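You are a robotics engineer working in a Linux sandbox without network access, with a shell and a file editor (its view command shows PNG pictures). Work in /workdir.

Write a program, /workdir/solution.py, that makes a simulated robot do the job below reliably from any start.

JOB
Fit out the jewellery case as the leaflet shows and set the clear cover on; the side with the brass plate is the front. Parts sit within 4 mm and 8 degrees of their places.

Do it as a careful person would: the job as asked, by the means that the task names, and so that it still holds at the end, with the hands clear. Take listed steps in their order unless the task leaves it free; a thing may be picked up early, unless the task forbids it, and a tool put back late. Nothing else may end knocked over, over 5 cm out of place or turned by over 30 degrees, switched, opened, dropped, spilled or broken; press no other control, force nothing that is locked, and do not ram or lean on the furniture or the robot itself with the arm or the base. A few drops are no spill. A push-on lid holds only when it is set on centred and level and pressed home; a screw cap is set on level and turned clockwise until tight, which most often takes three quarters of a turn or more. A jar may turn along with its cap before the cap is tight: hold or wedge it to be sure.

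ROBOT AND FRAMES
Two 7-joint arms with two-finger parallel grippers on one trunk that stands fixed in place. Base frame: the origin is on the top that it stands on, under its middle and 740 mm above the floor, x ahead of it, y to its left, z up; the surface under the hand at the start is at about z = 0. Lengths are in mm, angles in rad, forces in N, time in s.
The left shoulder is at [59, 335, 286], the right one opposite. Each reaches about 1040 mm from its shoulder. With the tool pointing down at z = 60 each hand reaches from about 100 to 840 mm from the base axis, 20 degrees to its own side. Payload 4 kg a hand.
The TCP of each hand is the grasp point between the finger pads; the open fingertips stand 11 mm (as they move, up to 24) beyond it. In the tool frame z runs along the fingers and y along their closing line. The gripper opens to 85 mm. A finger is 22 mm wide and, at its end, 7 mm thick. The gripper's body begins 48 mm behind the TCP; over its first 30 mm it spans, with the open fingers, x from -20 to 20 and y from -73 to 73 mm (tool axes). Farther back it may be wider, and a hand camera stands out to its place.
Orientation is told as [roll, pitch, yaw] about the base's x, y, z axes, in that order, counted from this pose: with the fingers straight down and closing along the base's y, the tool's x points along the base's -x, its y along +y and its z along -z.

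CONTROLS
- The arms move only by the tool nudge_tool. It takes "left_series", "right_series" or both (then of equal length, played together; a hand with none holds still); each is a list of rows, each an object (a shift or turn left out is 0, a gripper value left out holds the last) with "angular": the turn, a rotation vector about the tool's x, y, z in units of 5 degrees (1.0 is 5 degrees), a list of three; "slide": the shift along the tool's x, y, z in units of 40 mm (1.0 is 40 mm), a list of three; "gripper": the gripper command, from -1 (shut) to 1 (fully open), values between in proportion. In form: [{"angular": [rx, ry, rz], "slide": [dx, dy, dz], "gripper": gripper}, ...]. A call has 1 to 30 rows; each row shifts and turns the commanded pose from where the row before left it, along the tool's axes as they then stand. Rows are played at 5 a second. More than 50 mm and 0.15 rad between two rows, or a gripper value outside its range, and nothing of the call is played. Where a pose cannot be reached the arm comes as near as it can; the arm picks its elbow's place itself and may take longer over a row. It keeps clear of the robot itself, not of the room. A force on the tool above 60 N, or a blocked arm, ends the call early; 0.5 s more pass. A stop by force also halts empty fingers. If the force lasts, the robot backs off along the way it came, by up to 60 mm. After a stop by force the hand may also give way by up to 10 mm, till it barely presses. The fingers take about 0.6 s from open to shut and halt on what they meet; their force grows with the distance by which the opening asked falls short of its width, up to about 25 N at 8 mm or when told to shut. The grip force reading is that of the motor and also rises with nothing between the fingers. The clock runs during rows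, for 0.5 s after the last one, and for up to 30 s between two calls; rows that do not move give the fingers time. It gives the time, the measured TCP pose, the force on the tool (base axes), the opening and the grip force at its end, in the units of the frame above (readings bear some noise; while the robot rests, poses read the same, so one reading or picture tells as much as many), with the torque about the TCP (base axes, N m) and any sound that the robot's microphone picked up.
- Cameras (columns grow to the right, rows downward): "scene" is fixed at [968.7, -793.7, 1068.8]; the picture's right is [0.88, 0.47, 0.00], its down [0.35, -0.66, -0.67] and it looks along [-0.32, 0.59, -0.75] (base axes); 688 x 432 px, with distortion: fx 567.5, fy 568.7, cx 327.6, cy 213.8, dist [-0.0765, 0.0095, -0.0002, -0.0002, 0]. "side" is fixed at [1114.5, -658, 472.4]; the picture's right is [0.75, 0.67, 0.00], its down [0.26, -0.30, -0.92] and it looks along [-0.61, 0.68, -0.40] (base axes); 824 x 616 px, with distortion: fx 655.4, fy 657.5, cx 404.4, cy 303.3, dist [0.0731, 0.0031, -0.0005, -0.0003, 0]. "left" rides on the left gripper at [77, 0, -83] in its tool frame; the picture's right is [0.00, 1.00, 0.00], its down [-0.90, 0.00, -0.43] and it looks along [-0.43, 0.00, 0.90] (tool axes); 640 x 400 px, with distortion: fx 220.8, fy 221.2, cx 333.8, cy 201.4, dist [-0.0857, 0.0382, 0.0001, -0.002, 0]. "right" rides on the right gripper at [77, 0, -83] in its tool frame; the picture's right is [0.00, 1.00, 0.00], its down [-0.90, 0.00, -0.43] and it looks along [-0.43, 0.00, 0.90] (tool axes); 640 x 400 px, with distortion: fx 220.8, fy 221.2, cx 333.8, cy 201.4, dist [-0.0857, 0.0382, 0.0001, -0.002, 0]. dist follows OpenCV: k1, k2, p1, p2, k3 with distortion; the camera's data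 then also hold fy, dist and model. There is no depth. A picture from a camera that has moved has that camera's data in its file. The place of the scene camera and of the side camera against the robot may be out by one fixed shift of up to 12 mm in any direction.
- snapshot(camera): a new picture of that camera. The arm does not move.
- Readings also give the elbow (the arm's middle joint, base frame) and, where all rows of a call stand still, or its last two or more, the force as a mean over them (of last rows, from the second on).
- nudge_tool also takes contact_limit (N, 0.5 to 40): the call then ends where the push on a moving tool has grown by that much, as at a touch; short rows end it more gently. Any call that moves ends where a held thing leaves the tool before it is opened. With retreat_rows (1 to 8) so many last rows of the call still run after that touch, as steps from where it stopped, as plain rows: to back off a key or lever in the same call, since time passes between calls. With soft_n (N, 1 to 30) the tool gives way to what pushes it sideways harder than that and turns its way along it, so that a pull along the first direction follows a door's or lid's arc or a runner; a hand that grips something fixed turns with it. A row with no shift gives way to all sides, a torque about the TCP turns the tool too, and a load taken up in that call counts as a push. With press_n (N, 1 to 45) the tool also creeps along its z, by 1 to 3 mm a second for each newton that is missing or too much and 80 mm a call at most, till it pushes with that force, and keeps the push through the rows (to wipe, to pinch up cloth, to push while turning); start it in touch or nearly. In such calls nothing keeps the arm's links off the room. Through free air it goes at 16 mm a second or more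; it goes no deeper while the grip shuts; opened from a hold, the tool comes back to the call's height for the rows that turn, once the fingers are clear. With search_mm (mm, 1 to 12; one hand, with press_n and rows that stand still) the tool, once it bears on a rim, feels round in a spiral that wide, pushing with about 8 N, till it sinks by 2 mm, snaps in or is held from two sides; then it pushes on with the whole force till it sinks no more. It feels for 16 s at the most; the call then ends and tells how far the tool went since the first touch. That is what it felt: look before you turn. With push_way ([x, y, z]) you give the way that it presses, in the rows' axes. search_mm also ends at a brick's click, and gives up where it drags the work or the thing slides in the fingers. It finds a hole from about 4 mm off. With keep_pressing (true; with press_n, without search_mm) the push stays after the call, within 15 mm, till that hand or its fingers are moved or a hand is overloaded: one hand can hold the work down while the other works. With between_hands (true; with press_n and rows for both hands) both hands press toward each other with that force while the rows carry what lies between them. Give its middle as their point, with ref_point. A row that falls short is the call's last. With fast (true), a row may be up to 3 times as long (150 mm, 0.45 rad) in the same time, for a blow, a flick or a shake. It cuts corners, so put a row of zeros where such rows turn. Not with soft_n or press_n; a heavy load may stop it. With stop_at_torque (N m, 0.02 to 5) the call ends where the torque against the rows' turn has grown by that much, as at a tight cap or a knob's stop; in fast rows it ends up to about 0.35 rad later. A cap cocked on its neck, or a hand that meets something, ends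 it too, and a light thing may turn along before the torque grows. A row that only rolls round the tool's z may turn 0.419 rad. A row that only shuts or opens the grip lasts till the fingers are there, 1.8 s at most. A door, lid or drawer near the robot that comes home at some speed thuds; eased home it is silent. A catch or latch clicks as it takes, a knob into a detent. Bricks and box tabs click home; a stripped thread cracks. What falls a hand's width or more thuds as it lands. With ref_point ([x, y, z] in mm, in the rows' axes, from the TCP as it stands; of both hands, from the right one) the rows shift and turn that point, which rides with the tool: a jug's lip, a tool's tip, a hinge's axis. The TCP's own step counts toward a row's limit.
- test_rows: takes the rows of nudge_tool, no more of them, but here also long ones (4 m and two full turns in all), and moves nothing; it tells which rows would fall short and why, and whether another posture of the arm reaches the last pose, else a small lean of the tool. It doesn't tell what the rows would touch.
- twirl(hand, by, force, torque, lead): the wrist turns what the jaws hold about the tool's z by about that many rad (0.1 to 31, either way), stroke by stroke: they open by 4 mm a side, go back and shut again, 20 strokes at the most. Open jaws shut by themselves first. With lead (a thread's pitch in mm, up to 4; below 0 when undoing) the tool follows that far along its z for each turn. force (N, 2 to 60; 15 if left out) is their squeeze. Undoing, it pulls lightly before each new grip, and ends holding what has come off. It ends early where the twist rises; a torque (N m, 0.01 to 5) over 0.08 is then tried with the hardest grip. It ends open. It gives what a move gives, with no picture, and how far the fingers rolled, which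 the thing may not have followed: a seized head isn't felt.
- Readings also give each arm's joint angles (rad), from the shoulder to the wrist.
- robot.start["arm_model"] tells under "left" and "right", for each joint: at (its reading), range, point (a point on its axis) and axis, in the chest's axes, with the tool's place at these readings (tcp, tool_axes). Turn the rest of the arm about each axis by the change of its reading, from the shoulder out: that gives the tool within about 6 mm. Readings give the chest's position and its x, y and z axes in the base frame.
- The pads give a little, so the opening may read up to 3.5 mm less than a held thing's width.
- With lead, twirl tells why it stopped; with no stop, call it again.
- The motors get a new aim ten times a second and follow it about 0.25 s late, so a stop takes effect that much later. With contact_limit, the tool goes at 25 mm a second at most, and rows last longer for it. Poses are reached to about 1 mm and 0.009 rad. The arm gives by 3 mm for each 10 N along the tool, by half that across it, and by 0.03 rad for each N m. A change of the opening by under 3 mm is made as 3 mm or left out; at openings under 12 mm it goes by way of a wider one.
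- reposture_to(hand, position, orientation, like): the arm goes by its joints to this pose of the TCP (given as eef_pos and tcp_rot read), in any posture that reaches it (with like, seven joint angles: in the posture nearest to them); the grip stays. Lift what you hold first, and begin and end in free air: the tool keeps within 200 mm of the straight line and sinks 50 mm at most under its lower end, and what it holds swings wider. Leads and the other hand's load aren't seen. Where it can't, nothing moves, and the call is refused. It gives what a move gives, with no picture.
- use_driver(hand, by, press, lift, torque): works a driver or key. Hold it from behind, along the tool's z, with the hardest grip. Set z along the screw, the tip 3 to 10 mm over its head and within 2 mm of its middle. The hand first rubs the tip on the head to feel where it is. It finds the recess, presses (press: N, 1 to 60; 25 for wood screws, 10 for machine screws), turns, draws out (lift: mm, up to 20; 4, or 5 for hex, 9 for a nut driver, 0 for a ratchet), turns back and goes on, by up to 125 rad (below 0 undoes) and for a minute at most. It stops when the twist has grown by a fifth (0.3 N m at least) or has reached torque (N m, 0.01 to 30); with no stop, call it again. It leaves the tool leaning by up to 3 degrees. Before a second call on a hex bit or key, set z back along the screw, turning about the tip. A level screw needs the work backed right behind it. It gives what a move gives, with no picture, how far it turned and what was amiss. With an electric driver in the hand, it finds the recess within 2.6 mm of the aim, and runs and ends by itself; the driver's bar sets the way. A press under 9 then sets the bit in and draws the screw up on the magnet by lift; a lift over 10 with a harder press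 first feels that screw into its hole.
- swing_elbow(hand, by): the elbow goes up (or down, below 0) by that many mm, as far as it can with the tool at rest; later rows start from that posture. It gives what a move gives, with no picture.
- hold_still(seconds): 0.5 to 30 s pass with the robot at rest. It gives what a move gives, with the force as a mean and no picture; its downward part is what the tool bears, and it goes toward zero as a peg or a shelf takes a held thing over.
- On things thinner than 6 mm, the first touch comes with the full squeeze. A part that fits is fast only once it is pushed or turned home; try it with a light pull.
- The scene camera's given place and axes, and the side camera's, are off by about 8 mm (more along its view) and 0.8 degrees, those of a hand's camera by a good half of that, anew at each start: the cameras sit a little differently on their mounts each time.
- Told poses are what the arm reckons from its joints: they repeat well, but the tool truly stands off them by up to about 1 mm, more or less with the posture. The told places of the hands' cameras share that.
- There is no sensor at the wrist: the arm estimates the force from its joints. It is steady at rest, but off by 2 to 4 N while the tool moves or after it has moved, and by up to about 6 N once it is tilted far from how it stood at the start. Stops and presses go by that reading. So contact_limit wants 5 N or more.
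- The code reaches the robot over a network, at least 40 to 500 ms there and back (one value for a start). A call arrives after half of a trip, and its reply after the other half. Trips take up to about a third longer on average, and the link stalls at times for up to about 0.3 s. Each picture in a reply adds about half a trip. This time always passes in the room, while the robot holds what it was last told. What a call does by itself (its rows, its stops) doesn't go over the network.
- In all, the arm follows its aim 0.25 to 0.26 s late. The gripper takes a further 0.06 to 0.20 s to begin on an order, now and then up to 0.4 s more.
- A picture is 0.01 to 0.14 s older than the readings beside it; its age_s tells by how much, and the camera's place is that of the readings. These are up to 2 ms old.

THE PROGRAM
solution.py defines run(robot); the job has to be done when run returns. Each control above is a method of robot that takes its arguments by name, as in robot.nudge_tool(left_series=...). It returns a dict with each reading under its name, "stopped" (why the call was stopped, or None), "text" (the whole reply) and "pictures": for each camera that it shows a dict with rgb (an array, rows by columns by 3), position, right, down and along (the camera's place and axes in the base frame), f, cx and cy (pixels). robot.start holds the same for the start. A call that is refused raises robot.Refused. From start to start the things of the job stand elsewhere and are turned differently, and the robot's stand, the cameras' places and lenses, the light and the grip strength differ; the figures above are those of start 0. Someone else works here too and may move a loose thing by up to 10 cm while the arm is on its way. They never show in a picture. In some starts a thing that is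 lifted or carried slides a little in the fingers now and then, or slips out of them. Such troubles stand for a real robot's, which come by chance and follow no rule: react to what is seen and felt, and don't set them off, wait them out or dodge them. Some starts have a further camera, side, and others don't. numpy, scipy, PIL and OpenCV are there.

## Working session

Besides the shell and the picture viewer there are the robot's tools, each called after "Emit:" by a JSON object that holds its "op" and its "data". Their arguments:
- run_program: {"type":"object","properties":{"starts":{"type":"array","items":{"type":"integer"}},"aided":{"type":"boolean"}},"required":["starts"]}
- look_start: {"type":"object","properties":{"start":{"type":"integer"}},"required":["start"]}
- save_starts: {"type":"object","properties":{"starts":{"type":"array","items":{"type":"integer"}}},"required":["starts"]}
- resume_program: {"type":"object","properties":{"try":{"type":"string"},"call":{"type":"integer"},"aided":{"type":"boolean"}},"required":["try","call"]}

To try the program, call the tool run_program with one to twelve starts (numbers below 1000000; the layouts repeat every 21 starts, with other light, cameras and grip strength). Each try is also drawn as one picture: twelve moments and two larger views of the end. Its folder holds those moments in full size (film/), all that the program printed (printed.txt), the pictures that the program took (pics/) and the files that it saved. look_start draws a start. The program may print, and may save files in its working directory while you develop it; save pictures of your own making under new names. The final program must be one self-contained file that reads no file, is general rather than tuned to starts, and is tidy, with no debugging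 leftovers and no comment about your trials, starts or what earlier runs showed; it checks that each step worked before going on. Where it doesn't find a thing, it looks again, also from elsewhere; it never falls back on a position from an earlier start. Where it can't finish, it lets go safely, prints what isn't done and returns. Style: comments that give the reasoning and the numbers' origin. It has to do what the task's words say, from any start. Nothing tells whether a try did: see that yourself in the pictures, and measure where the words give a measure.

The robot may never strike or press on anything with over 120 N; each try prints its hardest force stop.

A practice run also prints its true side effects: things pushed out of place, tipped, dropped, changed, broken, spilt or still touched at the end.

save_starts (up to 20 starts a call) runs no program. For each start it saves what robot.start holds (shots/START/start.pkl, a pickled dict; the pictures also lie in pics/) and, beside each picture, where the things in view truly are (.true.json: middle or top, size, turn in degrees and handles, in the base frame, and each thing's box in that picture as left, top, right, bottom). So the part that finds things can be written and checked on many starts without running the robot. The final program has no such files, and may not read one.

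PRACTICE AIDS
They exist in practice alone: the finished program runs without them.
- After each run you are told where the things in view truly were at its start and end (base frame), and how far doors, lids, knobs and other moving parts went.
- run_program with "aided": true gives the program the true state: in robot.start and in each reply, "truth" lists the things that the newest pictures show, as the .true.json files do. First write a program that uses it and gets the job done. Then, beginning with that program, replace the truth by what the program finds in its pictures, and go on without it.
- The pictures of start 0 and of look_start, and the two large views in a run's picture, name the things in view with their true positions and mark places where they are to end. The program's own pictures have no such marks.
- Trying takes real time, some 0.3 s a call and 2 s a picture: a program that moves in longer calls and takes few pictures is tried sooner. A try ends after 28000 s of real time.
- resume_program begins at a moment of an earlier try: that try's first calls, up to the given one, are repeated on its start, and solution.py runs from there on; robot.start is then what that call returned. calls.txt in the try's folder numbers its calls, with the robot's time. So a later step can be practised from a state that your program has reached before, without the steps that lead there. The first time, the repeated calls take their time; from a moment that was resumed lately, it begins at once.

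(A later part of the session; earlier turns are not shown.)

```bash
cd /workdir; cat dev/p5_arm.py dev/p6_grips.py
```

```text
# --------------------------------------------------------------------------------------- arms

class Trouble(Exception):
    """A step did not work; the job looks again and tries anew."""


class Arm:
    """One arm, with its camera and what it holds."""

    # From robot.start["arm_model"]: shoulder to elbow, elbow to wrist, wrist to TCP.
    UPPER, FORE, WRIST = 420.8, 314.3, 309.5
    REACH = 722.0  # from the shoulder to the wrist; the arm is straight at 735

    def __init__(self, robot, side, readings):
        self.robot, self.side, self.readings, self.eye = robot, side, readings, Eye()
        model = robot.start["arm_model"][side]
        self.shoulder = np.add(model["point"][1], robot.start["chest position"])
        self.roll_sign = -np.sign(np.dot(model["axis"][6], model["tool_axes"][2]))
        self.home = pointing_down((400, math.copysign(540, self.shoulder[1]), 320), math.pi)
        self.easy = [*model["at"][:6], 0.0]  # the first posture, with the wrist's roll in its middle
        self.asked = self.load = None
        self.aim, self.landings = self.tool, 1  # the commanded pose, and how many readings bear it out

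    def read(self, name):
        return np.array(self.readings[f"{self.side}_{name}"], float)

    @property
    def tool(self):
        return pose(self.read("eef_pos"), Rotation.from_euler("xyz", self.read("tcp_rot")).as_matrix() @ DOWN)

    @property
    def gap(self):
        return float(self.read("finger_gap"))

    @property
    def roll(self):
        return self.roll_sign * self.read("joint angles")[6]

    def call(self, control, **arguments):
        try:
            reply = getattr(self.robot, control)(**arguments)
        except self.robot.Refused as refusal:
            raise Trouble(f"{control} was refused: {refusal}") from refusal
        self.readings.update(reply)
        return reply

    def look(self):
        return View(self.call("snapshot", camera=self.side)["pictures"][self.side], self.eye, self.tool, self.gap)

    def wrist(self, T):
        """From the shoulder to the wrist, for a tool pose or an array of them."""
        return T[..., :3, 3] - self.WRIST * T[..., :3, 2] - self.shoulder

    def elbow(self, T):
        """From the shoulder to the elbow at its highest."""
        wrist = self.wrist(T)
        stretch = norm(wrist, axis=-1, keepdims=True)
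        slope = np.arcsin(wrist[..., 2:] / stretch) + np.arccos(np.clip(
            (self.UPPER ** 2 + stretch ** 2 - self.FORE ** 2) / (2 * self.UPPER * stretch), -1, 1))
        return self.UPPER * np.concatenate([np.cos(slope) * unit(wrist[..., :2]), np.sin(slope)], axis=-1)

    def posture(self, T):
        """The upper arm's slope; the way that the wrist bends (0 is down), how far it bends, and its roll."""
        elbow, wrist = self.elbow(T), self.wrist(T)
        forearm, aside, fingers = unit(wrist - elbow), unit(np.cross((0, 0, 1), wrist)), T[..., :3, 2]
        x, y, z = np.einsum("...i,...ij->j...", forearm, T[..., :3, :3])
        way = np.arctan2((fingers * aside).sum(axis=-1), (fingers * np.cross(aside, forearm)).sum(axis=-1))
        return np.arcsin(elbow[..., 2] / self.UPPER), way, np.arccos(np.clip(z, -1, 1)), np.arctan2(y, x)

    def leeway(self, poses, roll):
        """The least angle by which a way, begun at that roll, keeps off the joints' ends and off a straight wrist.

        The wrist bends by 2.04 rad and rolls by 3.05; the elbow folds till the wrist is 230 mm from the shoulder.
        """
        _, way, bend, rolls = self.posture(np.array(poses))
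        return min(bend.min() - 0.3, 2.0 - bend.max(), 2.3 - abs(way).max(), 3.0 - abs(np.unwrap(np.r_[roll, rolls])[1:]).max(),
                   (norm(self.wrist(np.array(poses)), axis=1).min() - 250) / self.FORE)

    def bones(self, T):
        """Points along the middle of the forearm and the wrist."""
        joints = [self.shoulder + self.elbow(T), self.shoulder + self.wrist(T), (T @ (0, 0, -130, 1))[..., :3]]
        return np.concatenate([np.linspace(a, b, 6, axis=-2) for a, b in zip(joints, joints[1:])], axis=-2)

    def within_reach(self, T, spare=0.0):
        """The pose, drawn toward the shoulder as far as needed."""
        wrist = self.wrist(T)
        excess = norm(wrist[:2]) - math.sqrt((self.REACH + spare) ** 2 - wrist[2] ** 2)
        return shift(*-max(excess, 0) * unit(wrist[:2])) @ T

    def at_height(self, T, z):
        return T if abs(z - T[2, 3]) < 1 else self.within_reach(shift(z=z - T[2, 3]) @ T)

    def play(self, rows, **options):
        """Plays rows; gives why they were stopped, or None."""
        for k in range(0, len(rows), 30):
            if self.call("nudge_tool", **{f"{self.side}_series": rows[k:k + 30]}, **options)["stopped"]:
                note("STOP", self.readings["stopped"].split(";")[0], self.tool, self.gap, self.read("ft_force"), self.read("elbow"))  # dev
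                return self.readings["stopped"]
        return None

    def path(self, start, goal, step, turns):
        """Poses step mm apart on the straight way to goal, with so many extra turns about the vertical."""
        change, way = goal @ inv(start), goal[:3, 3] - start[:3, 3]
        yaw = math.atan2(change[1, 0] - change[0, 1], change[0, 0] + change[1, 1]) + turns * 2 * math.pi
        rest = rotvec(inv(start) @ turn(z=-yaw) @ goal)
        count = math.ceil(max(norm(way) / step, (abs(yaw) + norm(rest)) / min(0.135, step / 100), 1e-9))
        poses = [self.within_reach(pose(start[:3, 3] + t * way, (turn(z=t * yaw) @ start @ turn(*t * rest))[:3, :3]), 5)
                 for t in np.linspace(0, 1, count + 1)[1:]]
        longest = norm(np.diff([start, *poses], axis=0)[:, :3, 3], axis=1).max()
        return poses if longest < 47 or step < 3 else self.path(start, goal, step / 2, turns)  # a row takes 50 mm and 0.15 rad

    def route(self, start, goal, step, roll):
        """The shortest way to goal with leeway: turning either way round, and if need be with the fingers down meanwhile."""
        one, other = (self.within_reach(pointing_down(T[:3, 3], heading(T[:3, 1]) - math.pi / 2)) for T in (start, goal))
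        ways = [self.path(start, goal, step, turns) for turns in (0, -1, 1)]
        ways += [self.path(start, one, step, 0) + self.path(one, other, step, turns) + self.path(other, goal, step, 0)
                 for turns in (0, -1, 1)]
        return max(ways, key=lambda way: min(self.leeway(way, roll), 0.15) - len(way) * step / 1e5)

    def follow(self, poses, **options):
        """Plays the way through poses. Rows count from the commanded pose, which the arm misses by a
        random half millimetre each time; so that pose is kept track of, as a running mean."""
        if not self.near(self.aim, 1.8):
            self.aim, self.landings = self.tool, 1
        rows = [inv(before) @ after for before, after in zip([self.aim, *poses], poses)]
        stopped = self.play([{"slide": (row[:3, 3] / 40).tolist(), "angular": (rotvec(row) / (5 * DEG)).tolist()}
                             for row in rows], **options)
        self.landings = 1 if stopped or not self.near(poses[-1], 1.8) else min(self.landings + 1, 5)
        miss = inv(poses[-1]) @ self.tool
        self.aim = poses[-1] @ shift(*miss[:3, 3] / self.landings) @ turn(*rotvec(miss) / self.landings)
        return stopped

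    def feel(self, *goals, step, **options):
        """A short move from goal to goal that may end at a touch."""
        self.follow([T for start, goal in zip([self.tool, *goals], goals) for T in self.path(start, goal, step, 0)], **options)

    def near(self, T, within=5.0):
        miss = inv(T) @ self.tool
        return norm(miss[:3, 3]) < within and norm(rotvec(miss)) < 0.006 * within

    def stage(self, poses, **options):
        """A part of a way, short enough for the elbow not to drift far; tells whether the arm kept to it."""
        stopped = self.follow(poses, **options)
        if stopped:
            raise Trouble(f"the {self.side} arm was {stopped.split(';')[0]}")
        if self.load and not self.load.grip.holds(self.gap):
            raise Trouble(f"the {self.load.shape.name} slipped out of the fingers")
        if self.sag() > 100:  # an elbow that has sunk to the side could sweep the leaflet
            note("elbow", self.sag(), self.tool, self.read("joint angles"))  # dev
            self.call("swing_elbow", hand=self.side, by=float(self.sag()))
        if not self.near(poses[-1], 2.4): note("not there", inv(poses[-1]) @ self.tool, self.tool, self.read("ft_force"), self.read("joint angles"))  # dev
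        return self.near(poses[-1], 2.4)

    def go(self, *goals, step=40.0, **options):
        """A move through free air: a stop, or not getting to the last goal, is a trouble."""
        for goal in goals:
            for attempt in range(0 if self.near(goal, 0.3 if goal is goals[-1] else 3) else 4):
                poses = self.route(self.tool, goal, step, self.roll)
                if self.leeway(poses, self.roll) < 0: note("tight", self.leeway(poses, self.roll), self.tool, goal)  # dev
                if all(self.stage(poses[k:k + 10], **options) for k in range(0, len(poses), 10)):
                    break
        if not self.near(goals[-1]):
            raise Trouble(f"the {self.side} arm fell short of its goal")

    def sag(self):
        """How far the elbow is under the highest place that it could swing to."""
        along, out = unit(self.wrist(self.tool)), self.read("elbow") - self.shoulder
        out -= along * (out @ along)
        return norm(out) * norm(along[:2]) - out[2]

    def unwind(self):
        """An arm with a flipped wrist or a sunk elbow can't follow straight ways; it goes home by its joints."""
        if self.read("joint angles")[5] * self.easy[5] < 0 or self.sag() > 100:
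            note("unwind", self.side, self.tool, self.read("joint angles"), self.sag())  # dev
            self.feel(self.at_height(self.tool, 320), step=20)
            self.call("reposture_to", hand=self.side, position=self.home[:3, 3].tolist(), orientation=[0, 0, math.pi], like=self.easy)

    def set_gap(self, gap):
        """Asks for an opening (0 for a full squeeze) and waits till the fingers rest."""
        if gap != self.asked:
            self.play([{"gripper": min(1.0, gap / 42.5 - 1)}, {}, {}])
            self.asked = gap
        return self.gap


# -------------------------------------------------------------------------------------- grips

class Grip:
    """A way to hold a shape: the tool's pose in the shape's frame, and the width between the pads."""

    def __init__(self, closing, approach, tips, width, cost=0.0, seats=False, give=4.0, short=0.0):
        self.T = pose(tips - tip_reach(width) * approach, np.stack([np.cross(closing, approach), closing, approach], 1))
        self.width, self.cost = width, cost
        self.seats = seats  # whether the part can be put in the case like this
        self.give = give    # how much less than the width the opening may read
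        self.short = short  # how far over its seat the part is when the fingertips meet the rim

    def holds(self, gap):
        return max(1.5, self.width - self.give) < gap < self.width + 4


@functools.lru_cache(None)
def grips(shape):
    x, y, z = axes = np.eye(3)
    if shape in (LONG, SHORT):
        # From above, between two crossings, with one end about under the camera; the posts that hold a
        # short one in the rack leave only its top half free there.
        ahead, tips = (25.5, -8) if shape is LONG else (-20, -1)
        by_top = [Grip(s * y, -z, (-s * ahead, 0, tips), 4, seats=True) for s in (-1, 1)]
        return by_top + [Grip(s * y, -end * x, end * (shape.high[0] - 18) * x, 4) for s in (-1, 1) for end in (-1, 1)]
    if shape in (CONE, COVER):
        tips, width = ((0, 0, 22), 19) if shape is CONE else ((0, 0, 62), 22)
        frames = [(turn(z=k * math.pi / 4) @ turn(x=tilt * DEG), k, tilt) for k in range(8) for tilt in range(-60, 61, 10)]
        return [Grip(T[:3, 0], -T[:3, 2], tips, width, k % 2, abs(tilt) <= 20) for T, k, tilt in frames]
    found = []
    for k, sign, angle, depth in itertools.product(range(3), (-1, 1), np.arange(36) * 10 * DEG, (4, 11.5, 22)):
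        approach = turn(*angle * axes[k])[:3, :3] @ axes[k - 1]
        surface = -shape.solids[0].span(np.zeros(3), -approach[None])[1] * approach
        tips = surface + depth * approach
        # A cell has no room for the fingers, so a part that is held deep slides down its last 11 mm alone.
        short = max(0, RIM - FLOOR - shape.high[2] - tips[2] + 11 * abs(approach[1]))
        seats = k == 0 and depth > 4 and approach[2] < -0.93 and short < 13
        # A roll may then bounce off its wall; a pillow fills its cell, and turns easily in a shallow grip.
        cost = k + {4: 20, 11.5: 4 * (shape is PILLOW), 22: 4 * (shape is ROLL)}[depth]
        found.append(Grip(sign * axes[k], approach, tips, 2 * shape.high[k], cost, seats, 14 if shape is PILLOW else 4, short))
    return found


def scoops(thing):
    """Grips across a fallen divider, down to its lowest edge, all along it."""
    shape, x = thing.shape, np.array([1.0, 0, 0])
    down = unit(-thing.T[2, :3] * (0, 1, 1))
    across, reach = np.cross(x, down), shape.high[0] - 5
    width, depth = 2 * abs(across) @ shape.high, abs(down) @ shape.high
    # Off the middle, so that the other hand has room; the squeeze may turn it to any of its widths.
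    return [Grip(sign * across, down, side * place * x + (depth - 0.5) * down, width, place / 25, give=width)
            for place in np.linspace(13, reach, round(reach / 10)) for side in (-1, 1) for sign in (-1, 1)]


def uprighted(T):
    """A divider's pose, rolled about its length till its faces are plumb."""
    return T @ turn(x=-math.atan2(T[2, 1], T[2, 2]))


def flat_on_pads(held):
    """The pose in the tool's frame that a squeeze turns a divider to, when it comes to bear on its faces."""
    axis = np.cross(held[:3, 1] * np.sign(held[1, 1]), (0, 1, 0))
    return pose(held[:3, 3] * (1, 0, 1), (turn(*unit(axis) * math.asin(norm(axis))) @ held)[:3, :3])


@functools.lru_cache(None)
def hand_shape(gap, whole=False):
    """The gripper in the tool's frame; the whole hand takes in its camera and the wrist."""
    rest = [box((38, 98), (-25, 25), (-125, -68)), box((-45, 45), (-45, 45), (-350, -170))]
    return Shape("hand", "dark", gripper(gap) + rest * whole, spacing=50)


@functools.lru_cache(None)
def hand_points(gap):
    return np.vstack([solid.wire for solid in hand_shape(gap, True).solids])


def way_in(T):
    """The way that the open fingers come down round a part: as plumb as their planes allow."""
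    return unit(np.array([0, 0, -1]) + T[2, 1] * T[:3, 1])


def hands_apart(A, gap, B, other_gap):
    """The room between two hands at those tool poses and openings."""
    return hand_shape(other_gap, True).distance(apply(inv(B) @ A, hand_points(gap)[::2])).min()


def arms_apart(one, A, other, B):
    """Whether two arms at tool poses (arrays of them) keep clear: their links are up to 100 mm thick."""
    return norm(one.bones(A)[..., None, :] - other.bones(B)[..., None, :, :], axis=-1).min(axis=(-2, -1)) > 150


@functools.lru_cache(None)
def slants():
    """Tool poses at the origin, slanted so that a second hand has room beside them."""
    return np.array([pointing_down((0, 0, 0), yaw * DEG) @ turn(*tilt * DEG * axis) for yaw in range(0, 360, 15)
                     for axis in np.eye(3)[:2] for tilt in (-60, -45, -30, 30, 45, 60)])


def strain(arm, T):
    """How awkward tool poses (an array of them) are for an arm; infinite where they are out of reach."""
    wrist, tilt = arm.wrist(T), np.arccos(np.clip(-T[..., 2, 2], -1, 1))
    stretch = np.maximum(norm(wrist, axis=-1), norm(wrist + (0, 0, 50), axis=-1))  # with room to lift
    slope, way, bend, roll = arm.posture(T)
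    # A flatter upper arm grazes the leaflet; the other bounds leave leeway for the way there.
    possible = ((stretch < arm.REACH) & (norm(wrist, axis=-1) > 300) & (slope > 0.26) & (abs(way) < 1.75)
                & (bend > 0.5) & (bend < 1.9) & (abs(roll) < 2.2) & (tilt < 66 * DEG))
    return np.where(possible, tilt / (8 * DEG) + (roll / (90 * DEG)) ** 2 + 3 * ramp(slope, 0.6, 0.26), np.inf)
```

```bash
cd /workdir; sed -n 1,340p dev/p7_job.py
```

```text
# ------------------------------------------------------------------------------------ the job

HALF_TURN = turn(z=math.pi)  # every part looks the same after it

# A planned move of a part, either to a rest (a pose in the base frame) or to its seat (in the case's).
Move = collections.namedtuple("Move", "arm grip opening rest seat")

# A held part: its pose in the tool's frame, and where it can be put back.
Load = collections.namedtuple("Load", "shape grip held origin")


# Where to aim, off the measured place, try after try: the steps are about as long as a seat has play.
BIASES = (0, 0), (0, 1), (1, 0), (-1, 0), (0, -1), (1, 1), (-1, 1), (1, -1), (-1, -1)


def way_into_seat(shape, seat, near, bias, short):
    """The poses by which a part goes into its seat, in the case's frame.

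    near is a divider's end (+-1) that is under the camera. The way ends 7 mm below where the part
    is expected to stop, which is short mm over its seat.
    """
    rim = RIM - FLOOR
    if shape in DIVIDERS:
        # Only 0.6 mm is free at each end. So one end dips in first, well short of its wall, and slides up
        # against it; then the other has all the room. The long one's ends, far from the hand, may miss
        # their grooves by more than the 1 mm of play, so each is swayed as it comes to bear.
        corner = shift(near * shape.high[0], 0, -12)
        sway = (0, 1.7, 1.7, -1.7, -1.7, 1, 0) if shape is LONG else [0]
        steps = ((-1.6, 3, 12, [0]), (-1.6, -2, 7, sway), (-1.6, -5, 4, [0]), (1, -5, 4, sway), (1, -5, -2, sway),
                 (1, -6, -6, [0]), (0.3, -9, -9, [0]), (0, -rim - 7, -rim - 7, [0]))
        return [seat @ shift(near * x + 1.2 * bias[0], y, rim + low) @ corner
                @ turn(y=near * (high - low) / (2 * shape.high[0])) @ inv(corner) for x, low, high, ys in steps for y in ys]
    steps = (0, rim + 8), (0, short - 7)
    if shape is ROLL and seat[1, 3] < -33.5:
        # The first roll of a cell comes down clear of the wall and is pushed to it, to make room.
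        steps, bias = ((3, rim + 8), (3, short + 4), (-2, short + 4), (-1.8, short - 7)), (bias[0], 0)
    aside = np.multiply(bias, 2.5 if shape is COVER else 1.2)
    return [shift(aside[0], aside[1] + y, z) @ seat for y, z in steps]


class Job:
    def __init__(self, robot):
        readings = dict(robot.start)
        self.left, self.right = self.arms = [Arm(robot, side, readings) for side in ("left", "right")]
        self.case = None
        self.back = 230.0   # the x of the leaflet's foot
        self.baskets = []
        self.loose = []     # the parts that are still to go in
        self.seated = []    # (shape, pose in the case's frame) of those that are in
        self.phantoms = []  # look-alikes that a close look has ruled out
        self.setbacks = 0   # troubles since the last part went in

    def things(self, *but):
        """All that is known to be on the bench."""
        inside = [Thing(shape, self.case.T @ T) for shape, T in self.seated]
        return [thing for thing in (self.case, *inside, *self.loose, *self.baskets) if thing and thing not in but]

    def partner(self, arm):
        return self.right if arm is self.left else self.left

    # ---- getting about

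    def clear(self, T, gap, things, margin=2.5, floor=BOARD + 1.5):
        """Whether the hand can come down to the pose T, at that opening, and touch nothing."""
        points = apply(T, hand_points(round(gap)))
        x, _, z = points.T
        if (z < np.clip(1.9 * (self.back + 12 - x), floor, 280)).any():  # the leaflet rises at 62 degrees to 265 mm
            return False
        points = np.vstack([points[z < 100 - up] - up * way_in(T) for up in (0, 10, 25, 45)])
        for thing in things:
            near = points[norm(points - thing.middle, axis=1) < thing.shape.radius + margin]
            if len(near) and thing.distance(near).min() < margin:
                return False
        return True

    def park(self, arm):
        """Takes an arm up and out to its own side."""
        if norm(arm.tool[:3, 3] - arm.home[:3, 3]) > 10:
            arm.go(arm.at_height(arm.tool, 320), arm.home)

    def travel(self, arm, goal):
        """Goes up, over and down to goal, once the other arm is out of the way."""
        self.park(self.partner(arm))
        points, radius = hand_points(round(arm.gap)), 60
        points = points[points[:, 2] > -130]
        if arm.load:
            corners = apply(arm.load.held, arm.load.shape.corners)
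            points, radius = np.vstack([points, corners]), max(radius, norm(corners[:, :2], axis=1).max() + 15)
        hang = max(-(points @ T[2, :3]).min() for T in (arm.tool, *arm.route(arm.tool, goal, 40, arm.roll)))
        start, end = arm.tool[:3, 3] * (1, 1, 0), goal[:3, 3] * (1, 1, 0)
        way, top = unit(end - start), RIM
        for thing in self.things():
            outline = apply(thing.T, thing.shape.points)
            aside = outline * (1, 1, 0) - start
            aside -= np.outer(np.clip(aside @ way, 0, norm(end - start)), way)
            top = outline[norm(aside, axis=1) < radius, 2].max(initial=top)
        height = max(top + 18 + hang, arm.tool[2, 3], goal[2, 3])
        up = arm.at_height(arm.tool, height)
        out = shift(x=max(0, self.back + radius - up[0, 3]) if arm.load else 0) @ up  # to turn clear of the leaflet
        arm.go(up, out, arm.at_height(goal, height), goal)

    def can_join(self, arm, T, other):
        """Whether an arm can go between its parking place and the pose T while its partner stands at the pose other."""
        over = arm.at_height(T, 320)
        way = np.array(arm.route(arm.home, over, 40, 0) + arm.path(over, T, 40, 0))
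        return (arm.leeway(way, 0) > 0 and arms_apart(arm, way, self.partner(arm), other).all()
                and self.clear(T, 85, self.things(), 15, 60) and all(hands_apart(there, 85, other, 24) > 25 for there in way[::-1]))

    def join(self, arm, T):
        """Brings a parked arm, with open fingers, up to its partner."""
        arm.set_gap(85)
        arm.go(arm.at_height(T, 320), T)

    # ---- finding the case and the parts

    def survey(self):
        """Pictures of the whole bench, from higher than the leaflet; each further time from elsewhere."""
        views, aside = [], (0, 60, -60)[self.setbacks % 3]
        for arm, inner, outer in ((self.right, -40, -310), (self.left, 180, 450)):
            for x, y in ((430, inner), (590, inner), (590, outer), (430, outer)):
                self.travel(arm, arm.within_reach(pointing_down((x, y + aside, 310), math.pi)))
                arm.set_gap(85)
                views.append(arm.look())
        return views

    def circle_case(self, arm):
        """Pictures of the case from above, turned three ways, and from outside its long sides."""
        T = self.case.T
        out = heading(T[:3, 3] - arm.shoulder)
        places = [(twist * DEG, T[:2, 3], z, 0) for twist, z in ((70, 130), (180, 170), (290, 130))]
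        for normal in (T[:2, 1], -T[:2, 1]):
            if normal[0] > -0.5:  # the side toward the robot is too close to the leaflet
                twist = np.clip((heading(normal) - out + math.pi) % (2 * math.pi), 70 * DEG, 290 * DEG)
                places.append((twist, T[:2, 3] + (190 - 15 * self.setbacks) * normal, 130, CAMERA[0]))
        views = []
        for twist, place, z, back in sorted(places, key=lambda entry: entry[0]):
            self.travel(arm, arm.within_reach(pointing_down((*place, z), out + twist) @ shift(x=-back)))
            views.append(arm.look())
        return views

    def brass(self, views, side):
        """How much yellower and lighter the plinth's side is over the plate's 60 mm than beside it.

        It comes to under 0.15 at the back and over 0.45 at the front; None if no view shows it.
        """
        x, z = np.meshgrid(np.arange(-60, 61, 3), (3.5, 5, 6.5))
        face = apply(self.case.T, np.stack([x, 0 * x + 82.5 * side, z], axis=-1))
        results = []
        for view in views:
            way, pixels = apply(inv(self.case.T), view.pose[:3, 3]) - (0, 82 * side, 5), view.project(face)
            if 8 * view.focal[0] * side * way[1] / (way @ way) > 2 and view.free(pixels).mean() > 0.9:
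                logs = np.log(view.read(view.rgb, pixels) + 6)
                gold = 2 * logs[..., 1] - logs[..., 2]
                results.append(np.median(gold[abs(x) < 26]) - np.median(gold[abs(x) > 34]))
        return np.median(results) if results else None

    def get_bearings(self):
        """Finds the case and its front, how the cameras sit on their mounts, and all the parts."""
        for arm in self.arms:
            arm.eye = Eye()
        views = self.survey()
        self.back = leaflet_edge(views)
        places = footprints(views, self.bench, 1, *STANDING[CASE])
        if not places:
            raise Trouble("the case is not to be seen")
        self.case = Thing(CASE, shift(*places[0][:2]) @ turn(z=places[0][2]))
        close = []
        for arm in (self.right, self.left):
            close += self.circle_case(arm)
            own = [view for view in views + close if view.eye is arm.eye]
            self.case.T, support = fit(CASE, own, self.case.T, (0.003, 0.003, 0.5, 50, 50, 0.7),
                                       (20, 14, 10, 6, 4, 2.5, 2, 1.5, 1.5), eye=arm.eye)
            note("calibrated", arm.side, support, arm.eye.fix, self.case.T, true(self.case))  # dev
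            if support < 0.68:  # it comes to 0.8 or more if the case has stood still
                raise Trouble("the pictures of the case disagree")
            arm.eye.doubt = 1.5
        gold = [0.3 if value is None else value for value in (self.brass(close, side) for side in (-1, 1))]
        note("gold", gold, "back", self.back)  # dev
        if abs(gold[0] - gold[1]) < 0.1:
            raise Trouble("the brass plate is not to be seen")
        if gold[1] > gold[0]:
            self.case.T = self.case.T @ HALF_TURN
        self.baskets = find_baskets(views, self.back, self.case.T[1, 3])
        note("baskets", [b.T for b in self.baskets])  # dev
        self.take_stock(views)

    @property
    def bench(self):
        return self.back, 800, -560, 700

    def take_stock(self, views):
        """Searches the bench for all parts that aren't in the case yet."""
        counts = collections.Counter(shape for shape, _ in STEPS[len(self.seated):])
        self.loose = []
        for shape in sorted(counts, key=lambda shape: shape is not COVER):  # its glints could pass for dividers
            self.loose += search(shape, views, self.bench, counts[shape], self.things() + self.phantoms)
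        for thing in self.loose: note("found", thing.shape.name, thing.T, true(thing))  # dev

    def fit_case(self, views, T, reaches, others=()):
        """Fits the case, with what is in it, from the pose T on; gives its pose and least support."""
        shape = case_with(min(len(self.seated), 4))
        others = [*others, *(Thing(other, T @ seat) for other, seat in self.seated[4:])]
        T, _ = fit(shape, views, laid_flat(CASE, T, 0), UPRIGHT, reaches, others=others)
        return T, least_support(shape, views, T, others)

    def track_case(self, views, others=()):
        """Measures the case anew, as it slides when pushed; False if it isn't about where it was."""
        # A narrow search can miss it, a wide one can stray to a board's edge.
        T, support = max((self.fit_case(views, self.case.T, (20, 14, 10, 6, 4, 2.5, 2, 1.5)[first:], others)
                          for first in (5, 3, 0)), key=lambda result: result[1])
        note("  case", support, inv(self.case.T) @ T, true(Thing(CASE, T)))  # dev
        if support <= 0.55: show(views, [(CASE, T)])  # dev
        if support > 0.55:  # it comes to over 0.65 in its place and under 0.5 beside it
            self.case.T = T
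        return support > 0.55

    def find_case(self, views, others=()):
        """Finds the case anew, as someone may have moved it; its front is where it turned least."""
        guesses = [self.case.T]
        for x, y, yaw, _ in footprints(views, self.bench, 2, *STANDING[CASE]):
            guesses += [shift(x, y) @ turn(z=yaw + k * math.pi / 2) for k in range(4)
                        if math.cos(yaw + k * math.pi / 2 - heading(self.case.T[:, 0])) > 0]
        fits = [self.fit_case(nearest_views(views, T[:3, 3], 2), T, (14, 10, 6, 4, 2.5, 2, 1.5), others) for T in guesses]
        T, support = max(fits, key=lambda result: result[1])
        note("  find case", [s for _, s in fits], inv(self.case.T) @ T, true(Thing(CASE, T)))  # dev
        if support < 0.4:
            raise Trouble("the case is not to be seen")
        self.case.T = T

    def close_views(self, arm, thing, T):
        """Pictures of a thing from either side and from over it, the hand turned as in the pose T."""
        top = apply(thing.T, thing.shape.corners)[:, 2].max()
        over = pointing_down((*T[:2, 3], top + 55), heading(T[:3, 1]) - math.pi / 2)
        goals = sorted((over @ shift(-45, y) for y in (-115, 115)), key=lambda T: norm((T - arm.tool)[:3, 3]))
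        views = []
        for goal in (over, *goals) if norm(arm.tool[:2, 3] - T[:2, 3]) < 20 else (*goals, over):
            while not self.clear(arm.within_reach(goal), 85, self.things(), 12):
                goal = shift(4, 0, 10) @ goal
            self.travel(arm, arm.within_reach(goal))
            arm.set_gap(85)
            views.append(arm.look())
        return views

    def facing(self, thing):
        """The nearer arm, and a pose over a thing with the fingers across its x and the camera outward."""
        arm = min(self.arms, key=lambda arm: norm(arm.shoulder - thing.middle))
        along = thing.T[:3, 0] * np.sign(thing.T[:2, 0] @ (arm.shoulder - thing.middle)[:2])
        return arm, pointing_down(thing.middle, heading(along))

    def inspect(self, thing, arm, T):
        """Measures a loose part from close by, the hand turned as in the pose T."""
        shape, views, others = thing.shape, self.close_views(arm, thing, T), self.things(thing)
        T, merit = refit(shape, views, thing.T, others, (12, 8, 6, 4, 2.5, 2, 1.5))
        note("inspect", shape.name, T, merit, "was", thing.T, true(Thing(shape, T)))  # dev
        if merit < SURE:
            upright = (fit_cover(views, apply(thing.T, KNOB.middle), others) if shape is COVER
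                       else fit_upright(shape, views, *thing.middle[:2], heading(T[:, 0]), others))
            T, merit = fit_about(shape, views, *max((T, merit), upright, key=lambda result: result[1]), others)
            note("  again", T, merit, true(Thing(shape, T)))  # dev
        show(views, [(shape, T)], others)  # dev
        if merit < FOUND:
            self.phantoms = [thing, *self.phantoms][:2]
            raise Trouble(f"the {shape.name} is not where it was")
        thing.T = T

    # ---- planning

    def free_spots(self, thing):
        """Places where a board is seen to be bare, with room for a part, the roomiest first."""
        arm = min(self.arms, key=lambda arm: norm(arm.shoulder - thing.middle))
        over = pointing_down((*(thing.T[:2, 3] + self.case.T[:2, 3]) / 2, 230), math.pi)
        views = []
        for y in (-70, 70):
            self.travel(arm, arm.within_reach(shift(y=y) @ over))
            views.append(arm.look())
        x, y, board = map_from_above(views, "board", (BOARD,), self.bench)
        cells = np.stack([x, y, 0 * x + BOARD + 14], axis=-1)
        for other in self.things(thing):  # the board shows through the cover
            board[other.distance(cells.reshape(-1, 3)).reshape(x.shape) < 5] = 0
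        room = CELL * cv2.distanceTransform((board > 0.7).astype(np.uint8), cv2.DIST_L2, 5)
        spots = []
        while len(spots) < 12 and room.max() > min(norm(thing.shape.high[:2]) + 4, 70):
            spots.append(cells.reshape(-1, 3)[room.argmax(), :2])
            room[np.hypot(x - spots[-1][0], y - spots[-1][1]) < 35] = 0
        note("spots", spots)  # dev
        return spots

    def plan(self, thing, seat, spots=()):
        """The cost of the easiest way from where a part lies to its seat, and the first move of it.

        The way may lead over rests on the spots, to change hands or to stand the part up. It is
        the shortest path through poses and grips; only the grips on that path are tested for room.
        """
        shape, things, seats = thing.shape, self.things(thing), (seat, seat @ HALF_TURN)
        start, slack = thing.T, 0
        if shape in DIVIDERS:  # the squeeze rights one that leans a little
            if abs(start[2, 1]) > 0.6 or start[2, 2] < 0:
                return math.inf, None
            start, slack = uprighted(start), 24 * abs(start[2, 1])
        attitudes = [np.eye(4)]
        if shape in (ROLL, PILLOW):
            attitudes += [turn(*sign * math.pi / 2 * axis) for sign in (-1, 1) for axis in np.eye(3)[:2]]
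        rests = [resting(shape, attitude, *spot, yaw, BOARD)
                 for spot in spots for attitude in attitudes for yaw in np.arange(12) * 30 * DEG]
        poses = np.array([start, *rests, *(self.case.T @ T for T in seats)])
        holds = list(itertools.product(self.arms, grips(shape)))
        tools = poses[:, None] @ np.array([grip.T for grip in grips(shape)])
        cost = np.hstack([np.where(abs(tools[..., 2, 1]) < 0.35, strain(arm, tools), np.inf) for arm in self.arms])
        cost += [grip.cost / 2 for _, grip in holds]
        cost[1:-2] += np.repeat(0.2 * np.arange(len(spots)), 12 * len(attitudes))[:, None]
        cost[-2:, [not grip.seats for _, grip in holds]] = np.inf

        @functools.lru_cache(None)
        def opening(at, hold):
            grip = holds[hold][1]
            return next((grip.width + slack + spare for spare, margin in ([(18, 6)] if at else [(18, 2.5), (9, 2.5), (6, 1)])
                         if self.clear(poses[at] @ grip.T, grip.width + slack + spare, things, margin)), None)

        while True:
            lying = np.r_[np.full(len(rests) + 1, np.inf), 0, 0]  # the cost from each pose on
            for _ in range(3):
                held = (cost + lying[:, None]).min(axis=0)        # and from each grip on
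                lying[:-2] = 10 + (cost[:-2] + held).min(axis=1)
            if lying[0] == np.inf:
                return math.inf, None
            path, at = [], 0
            while at <= len(rests) and len(path) < 6:
                hold = np.argmin(cost[at] + held)
                path.append((at, hold))
                at = np.argmin(cost[:, hold] + lying)
                path.append((at, hold))
            cramped = [step for step in path if step[0] <= len(rests) and not opening(*step)]
            if not cramped:
                to, hold = path[1]
                note("  plan", lying[0], [(holds[h][0].side, poses[a], poses[a] @ holds[h][1].T) for a, h in path] if rests else "")  # dev
                goal = (rests[to - 1], None) if to <= len(rests) else (None, seats[to - len(rests) - 1])
                return lying[0], Move(*holds[hold], opening(0, hold), *goal)
            cost[cramped[0]] = np.inf
```

```bash
cd /workdir; sed -n 341,680p dev/p7_job.py
```

```text
    def plan_hand_over(self, giver, shape, held, seat, relay=True):
        """The easiest way to pass a divider, held at that pose in the tool's frame, to the other hand.

        Gives its cost, the giver's pose for it, and the taker's move. A taker that can't reach the
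        seat only relays the divider: it holds an end, till the giver has taken it by the top.
        """
        taker, options = self.partner(giver), []
        poses = np.array([shift(self.back + x, y) for x in (130, 200) for y in (-80, 0, 80, 160)])
        poses = (poses[:, None] @ slants()).reshape(-1, 4, 4)
        poses[:, 2, 3] = 130 - (poses[:, 2, :3] @ apply(held, shape.corners).T).min(axis=1)  # just over the cover
        for grip in grips(shape):
            if hands_apart(grip.T, 26, inv(held), 24) < 4 or not (grip.seats or relay):
                continue
            if grip.seats:
                onward, end = min(((strain(taker, self.case.T @ T @ grip.T), T) for T in (seat, seat @ HALF_TURN)),
                                  key=lambda option: option[0])
            else:
                onward, end = 20 + self.plan_hand_over(taker, shape, inv(grip.T), seat, False)[0], None
            costs = onward + strain(giver, poses) + strain(taker, poses @ held @ grip.T)
            options += [(costs[k], poses[k], Move(taker, grip, 26, None, end)) for k in np.flatnonzero(costs < np.inf)]
        for cost, T, move in sorted(options, key=lambda option: option[0]):
            there = T @ held @ move.grip.T
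            if (arms_apart(giver, T, taker, there) and self.clear(T, 24, self.things(), 15, 60)
                    and self.can_join(taker, there @ shift(z=-70), T) and self.can_join(giver, T @ shift(z=-70), there)):
                return cost, T, move
        return math.inf, None, None

    # ---- handling

    def take(self, arm, shape, grip, T, origin):
        """Notes that a hand holds a part that is at the pose T; its camera measures how it sits there."""
        view = arm.look()
        axes = view.tool[:3, :3]
        if shape in DIVIDERS:
            centred, twist, reaches = view.tool @ flat_on_pads(inv(view.tool) @ T), 0.0005, (4, 2.5, 2, 1.5)
        else:  # a wider search would take the cone's foot for its shaded lower edge
            centred, twist, reaches = shift(*axes[:, 1] * (axes[:, 1] @ (view.tool - T @ grip.T)[:3, 3])) @ T, 0.03, (2, 1.5, 1.5)
        T, support = fit(shape, [view], centred, (0.0005, 0.0005, twist, 1, 2, 0.02), reaches, axes, self.things())
        if shape in (ROLL, PILLOW):  # seen from this one side, a cushion fits 0.7 mm too far from the camera
            T = shift(*0.7 * axes[:, 0]) @ T
        note("  in hand", support, "moved", inv(centred) @ T, true(Thing(shape, T)))  # dev
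        show([view], [(shape, T)], self.things())  # dev
        arm.load = Load(shape, grip, inv(view.tool) @ T, T if origin is None else origin)

    def squeeze(self, arm, shape, grip):
        gap = arm.set_gap(0)
        note("gripped", shape.name, gap, arm.read("grasp_force"), arm.tool, arm.read("ft_force"))  # dev
        if not grip.holds(gap):
            raise Trouble(f"the fingers did not close on the {shape.name}")

    def pick(self, thing, move):
        """Grips a part, and measures how it sits in the fingers while it still stands."""
        arm, shape = move.arm, thing.shape
        start = uprighted(thing.T) if shape in DIVIDERS else thing.T
        T = start @ move.grip.T
        self.travel(arm, shift(*-40 * way_in(T)) @ T)
        arm.set_gap(move.opening)
        arm.go(T, step=5, contact_limit=12)
        self.squeeze(arm, shape, move.grip)
        self.loose.remove(thing)
        self.take(arm, shape, move.grip, start, None)

    def scoop(self, thing, seat):
        """Grips a fallen divider across its width; gives the arm that holds it, or None if it is hemmed in."""
        shape, things, options = thing.shape, self.things(thing), []
        for arm, grip in itertools.product(self.arms, scoops(thing)):
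            T = thing.T @ grip.T
            spare = next((spare for spare in (12, 8, 5) if self.clear(T, grip.width + spare, things, 0.7, -5)), None)
            if spare and strain(arm, T) < math.inf:
                options.append((strain(arm, T) + grip.cost + 15 / spare, arm, grip, grip.width + spare))
        tried = []
        for _, arm, grip, opening in sorted(options, key=lambda option: option[0]):
            T = thing.T @ grip.T
            if any(abs(grip.T[0, 3] - place) < 18 for place in tried):
                continue
            if self.plan_hand_over(arm, shape, inv(grip.T), seat)[0] == math.inf:
                continue
            tried.append(grip.T[0, 3])
            self.travel(arm, T @ shift(z=-45))
            arm.set_gap(opening)
            arm.go(T @ shift(z=-14), step=8, contact_limit=10)
            # The rack's posts and a board's edge may be in a finger's way: feel how deep the tips get.
            arm.feel(T @ shift(z=3), step=1.5, contact_limit=6)
            short = -(inv(T) @ arm.tool)[2, 3]
            note("  scoop", arm.side, grip.T[0, 3], grip.width, opening, "short by", short, arm.read("ft_force"))  # dev
            if short < 1.5:
                self.squeeze(arm, shape, grip)
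                self.loose.remove(thing)
                view = arm.look()
                show([view], [(shape, thing.T)], self.things())  # dev
                arm.load = Load(shape, grip, inv(view.tool) @ thing.T, thing.T)
                return arm
            arm.go(T @ shift(z=-45), step=15)
        return None

    def hand_over(self, giver, seat, relay=True):
        """Has the other hand take a scooped divider by its faces; gives that hand's move."""
        shape, held, origin = giver.load.shape, giver.load.held, giver.load.origin
        for attempt in range(3):
            _, T, move = self.plan_hand_over(giver, shape, held, seat, relay)
            if not move:
                break
            taker = move.arm
            note("  hand over", giver.side, T, T @ held @ move.grip.T)  # dev
            self.travel(giver, T)
            self.join(taker, T @ held @ move.grip.T @ shift(z=-70))
            views, expected = [giver.look(), taker.look()], giver.tool @ held
            hand = Thing(hand_shape(round(giver.gap)), giver.tool)
            if giver.gap > 8:
                fits = [fit(shape, views, expected @ turn(x=roll * DEG), FREE, (10, 7, 4, 2.5, 2, 2), others=[hand])
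                        for roll in (0, -20, 20, -45, 45)]
            else:  # held by its faces, it shows both cameras only its edge, which gives no depth
                part = giver.tool @ flat_on_pads(held)
                fits = [fit(shape, views[1:], part, (0.001, 0.001, 0.05, 0.02, 5, 0.02), (10, 7, 4, 2.5, 2), part[:3, :3], [hand])]
            part, support = max(fits, key=lambda result: result[1])
            note("  passing", [s for _, s in fits], inv(expected) @ part, true(Thing(shape, part)))  # dev
            show(views, [(shape, part)], [hand])  # dev
            if support < FOUND:
                break
            held, there = inv(giver.tool) @ part, part @ move.grip.T
            giver.load = giver.load._replace(held=held)
            if norm(rotvec(inv(taker.tool) @ there)) < 15 * DEG:
                taker.set_gap(move.opening)
                taker.go(there @ shift(z=-30), there, step=5, contact_limit=10)
                self.squeeze(taker, shape, move.grip)
                taker.load = Load(shape, move.grip, inv(taker.tool) @ part, resting(
                    shape, np.eye(4), *origin[:2, 3], heading(origin[:, 0]), BOARD))
                giver.load = None
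                giver.set_gap(giver.gap + 20)
                giver.go(giver.tool @ shift(z=-70), step=15)
                self.take(taker, shape, move.grip, part, taker.load.origin)
                return move
        raise Trouble(f"the {shape.name} could not be passed to the other hand")

    def drag(self, thing):
        """Presses on a part that leaves the fingers no room, and draws it toward where there is more."""
        skin, things = apply(thing.T, thing.shape.skin[0]), self.things(thing)

        def room(way):
            gaps = [min(other.distance(skin + share * way + (0, 0, 2)).min() for other in things) for share in (0.2, 0.5, 1)]
            return min(gaps[2], 25) + 5 * min(*gaps, 0) - max(0, self.back + 40 - (skin + way)[:, 0].min())

        ways = [apply(turn(z=heading(thing.T[:, 0]) + k * math.pi / 4), (50, 0, 0)) for k in range(8)]
        way = sorted(ways, key=room, reverse=True)[self.setbacks // 2 % 3]
        # Ahead of its middle, so that it trails straight.
        ahead = thing.middle + 0.4 * unit(way) * ((skin - thing.middle) @ unit(way)).max()
        near = skin[np.argsort(norm((skin - ahead)[:, :2], axis=1))[:20]]
        spot = (*near[:, :2].mean(axis=0), near[:, 2].max() + tip_reach(0))
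        options = [(strain(arm, T), arm, T) for arm in self.arms for k in range(8)
                   for T in [pointing_down(spot, heading(thing.T[:, 0]) + k * math.pi / 4)]
                   if all(self.clear(shift(*share * way) @ T, 0, things, 1, 0) for share in (0, 0.5, 1))]
        cost, arm, T = min(options, key=lambda option: option[0], default=(math.inf, None, None))
        note("  drag", thing.shape.name, way, cost, T)  # dev
        if cost < math.inf:
            self.travel(arm, shift(z=30) @ T)
            arm.set_gap(1)
            arm.feel(shift(z=-8) @ T, step=3, contact_limit=6)
            arm.feel(shift(*way) @ arm.tool, step=4, press_n=7)
            arm.go(shift(z=50) @ arm.tool, step=20)

    def let_go(self, arm):
        """Opens the fingers a little and draws them up off the part."""
        width, arm.load = arm.load.grip.width, None
        arm.set_gap(width + 10)
        arm.go(arm.within_reach(shift(*-35 * way_in(arm.tool)) @ arm.tool), step=15)

    def set_down(self, arm, rest):
        """Puts the held part down at a pose in the base frame."""
        load = arm.load
        T = rest @ inv(load.held)
        self.travel(arm, shift(z=35) @ T)
        arm.feel(shift(z=-10) @ T, step=3, contact_limit=12)
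        self.loose.append(Thing(load.shape, arm.tool @ load.held))
        self.let_go(arm)

    def line_up(self, arm, seat, rise):
        """Brings the held part over its seat, as seen by the camera that measured it; gives its pose in the hand."""
        shape, held = arm.load.shape, arm.load.held
        self.travel(arm, self.case.T @ shift(z=rise + 12) @ seat @ inv(held))
        for attempt in range(5):
            view, part = arm.look(), Thing(shape, arm.tool @ held)
            if not self.track_case([view], [part]):
                arm.go(arm.at_height(arm.tool, arm.tool[2, 3] + 110))
                self.find_case([arm.look()], [Thing(shape, arm.tool @ held)])
                self.travel(arm, self.case.T @ shift(z=rise + 12) @ seat @ inv(held))
                continue
            if shape in DIVIDERS:  # free of the rack and against the dark lining, its sides show best
                part.T = max((part.T @ shift(y=y / 10) for y in range(-18, 19)), key=lambda T: crispness(shape, view, T))
                note("  refit", inv(arm.tool @ held) @ part.T, inv(arm.tool) @ part.T)  # dev
            show([view], [(shape, part.T), (CASE, self.case.T)], [part, *self.things(self.case)])  # dev
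            goal = self.case.T @ shift(z=rise) @ seat
            note("  miss", inv(goal) @ part.T, true(part))  # dev
            if apart(shape, part.T, goal) < 3:
                return inv(arm.tool) @ part.T
            arm.go(goal @ inv(held))
        raise Trouble(f"the {shape.name} could not be brought over its place")

    def insert(self, arm, seat):
        """Puts the held part into its seat, a pose in the case's frame, and lets go.

        One that meets a rim is lifted and tried a little to the side. A divider turns in the fingers
        at that, so it is put back first, which squares it again.
        """
        shape, short = arm.load.shape, arm.load.grip.short
        top = max([RIM] + [apply(T, other.corners)[:, 2].max() for other, T in self.seated if shape is not ROLL])
        held = self.line_up(arm, seat, top + 8 - apply(seat, shape.corners)[:, 2].min())
        over, home = arm.tool[2, 3], (self.case.T @ seat @ inv(held))[2, 3]
        for bias in [BIASES[self.setbacks]] if shape in DIVIDERS else BIASES:
            way = way_into_seat(shape, seat, np.sign(held[0, 0]), bias, short)
            arm.feel(*(self.case.T @ T @ inv(held) for T in way), step=2, contact_limit=12 if shape is LONG else 8)
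            note("  inserted, short by", arm.tool[2, 3] - home - short, short, bias, arm.read("ft_force"), arm.gap)  # dev
            if shape is SHORT and 4 < arm.tool[2, 3] - home < 14:  # it bears on the other half of the joint, 12 mm up
                arm.play([{}] * 5, press_n=9, search_mm=2, push_way=(-arm.tool[2, :3]).tolist())
                arm.feel(shift(z=2) @ arm.tool, step=2)  # 9 N bend the arm by nearly 3 mm
                note("  searched, short by", arm.tool[2, 3] - home - short, short, arm.read("ft_force"))  # dev
            # This low, its cell guides a part the rest of the way; a divider with an end on the rim stays 8 mm up.
            if arm.tool[2, 3] - home < (4 if shape in DIVIDERS else max(9, short + 4)):
                return self.let_go(arm)
            arm.go(arm.at_height(arm.tool, max(home + RIM - FLOOR + 8, arm.tool[2, 3] + 3)), step=4)
        show([arm.look()], [(shape, self.case.T @ seat), (CASE, self.case.T)], [])  # dev
        arm.go(arm.at_height(arm.tool, over + 12), step=8)
        raise Trouble(f"the {shape.name} did not go in")

    def check(self, arm, shape, seat, T):
        """Looks whether a part sits in its seat, the hand turned as in the pose T, and notes it."""
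        thing = Thing(shape, self.case.T @ seat)
        views = self.close_views(arm, thing, T)
        good = self.track_case(views, [thing]) and sits(shape, views, self.case.T @ seat, self.things())
        show(views, [(shape, self.case.T @ seat), (CASE, self.case.T)], self.things(self.case))  # dev
        if good:
            self.seated.append((shape, seat))
            self.phantoms, self.setbacks = [], 0
        return good

    def take_off(self, cover):
        """Stands a cover that has come down askew on a board again, where its turn can be measured."""
        for spot in self.free_spots(cover):
            _, move = self.plan(cover, inv(self.case.T) @ shift(*spot, BOARD) @ turn(z=math.pi / 2))
            if move:
                self.pick(cover, move)
                move.arm.go(move.arm.at_height(move.arm.tool, 220), step=10)  # an edge may hang 45 mm low
                return self.set_down(move.arm, self.case.T @ move.seat)
        raise Trouble("there is no room for the cover")

    def advance(self, shape, seat):
        """Makes one move toward getting a part of that shape into its seat."""
        plans = [(*self.plan(thing, seat), thing) for thing in self.loose if thing.shape is shape]
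        if not plans:
            raise Trouble(f"no {shape.name} is to be seen")
        # One that has come to lie in the case is in the others' way.
        _, move, thing = min(plans, key=lambda plan: (self.case.distance(plan[2].middle * (1, 1, 0)) > 0, plan[0]))
        self.inspect(thing, *((move.arm, thing.T @ move.grip.T) if move else self.facing(thing)))
        if shape is COVER and on_case(thing.T):
            return self.take_off(thing)
        _, move = self.plan(thing, seat)
        if not move and shape not in DIVIDERS:
            _, move = self.plan(thing, seat, self.free_spots(thing))
        if move:
            self.pick(thing, move)
        else:
            giver = self.scoop(thing, seat) if shape in DIVIDERS else None
            if not giver:
                self.drag(thing)
                raise Trouble(f"there was no room to grip the {shape.name}")
            move = self.hand_over(giver, seat)
            if move.seat is None:
                move = self.hand_over(move.arm, seat, relay=False)
        if move.seat is None:
            self.set_down(move.arm, move.rest)
        else:
            self.insert(move.arm, move.seat)
            if not self.check(move.arm, shape, move.seat, move.arm.tool):
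                raise Trouble(f"the {shape.name} does not sit in its place")

    def free_hands(self):
        """Puts back what a hand still holds."""
        for arm in sorted(self.arms, key=lambda arm: arm.load is not None):
            arm.unwind()
            if arm.asked == 0:
                arm.play([{}] * 4)  # fingers that lost a part take a moment to shut
                if arm.load and arm.load.grip.holds(arm.gap):
                    self.set_down(arm, arm.load.origin)
                else:
                    arm.load = None
                    arm.set_gap(min(arm.gap + 10, 85))

    def recover(self):
        """Frees the hands and finds everything anew; the part at hand may have dropped into its seat."""
        self.free_hands()
        views = self.survey()
        self.find_case(views)
        shape, seat = STEPS[len(self.seated)]
        there = Thing(shape, self.case.T @ seat)
        if shape is COVER or topside(shape, nearest_views(views, there.middle, 2), there.T) > 0.2:
            arm, T = self.facing(there)
            self.check(arm, shape, seat, T)
        self.take_stock(views)

    def withdraw(self):
        """Leaves the hands empty and clear of the work."""
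        for attempt in range(3):
            try:
                self.free_hands()
                for arm in self.arms:
                    self.park(arm)
                return
            except Trouble as trouble:
                print(trouble)


def run(robot):
    job = Job(robot)
    step = job.get_bearings
    if restore(job): step = None  # dev
    while len(job.seated) < len(STEPS) and job.setbacks < 8:
        try:
            if step:
                step()
            else:
                checkpoint(job)  # dev
                job.advance(*STEPS[len(job.seated)])
            step = None
        except Trouble as trouble:
            note("TROUBLE", trouble)  # dev
            print(trouble)
            job.setbacks += 1
            step = step or job.recover
    job.withdraw()
    missing = [shape.name for shape, _ in STEPS[len(job.seated):]]
    print(f"Not in place: {', '.join(missing)}." if missing else "The case is fitted out and covered.")
```

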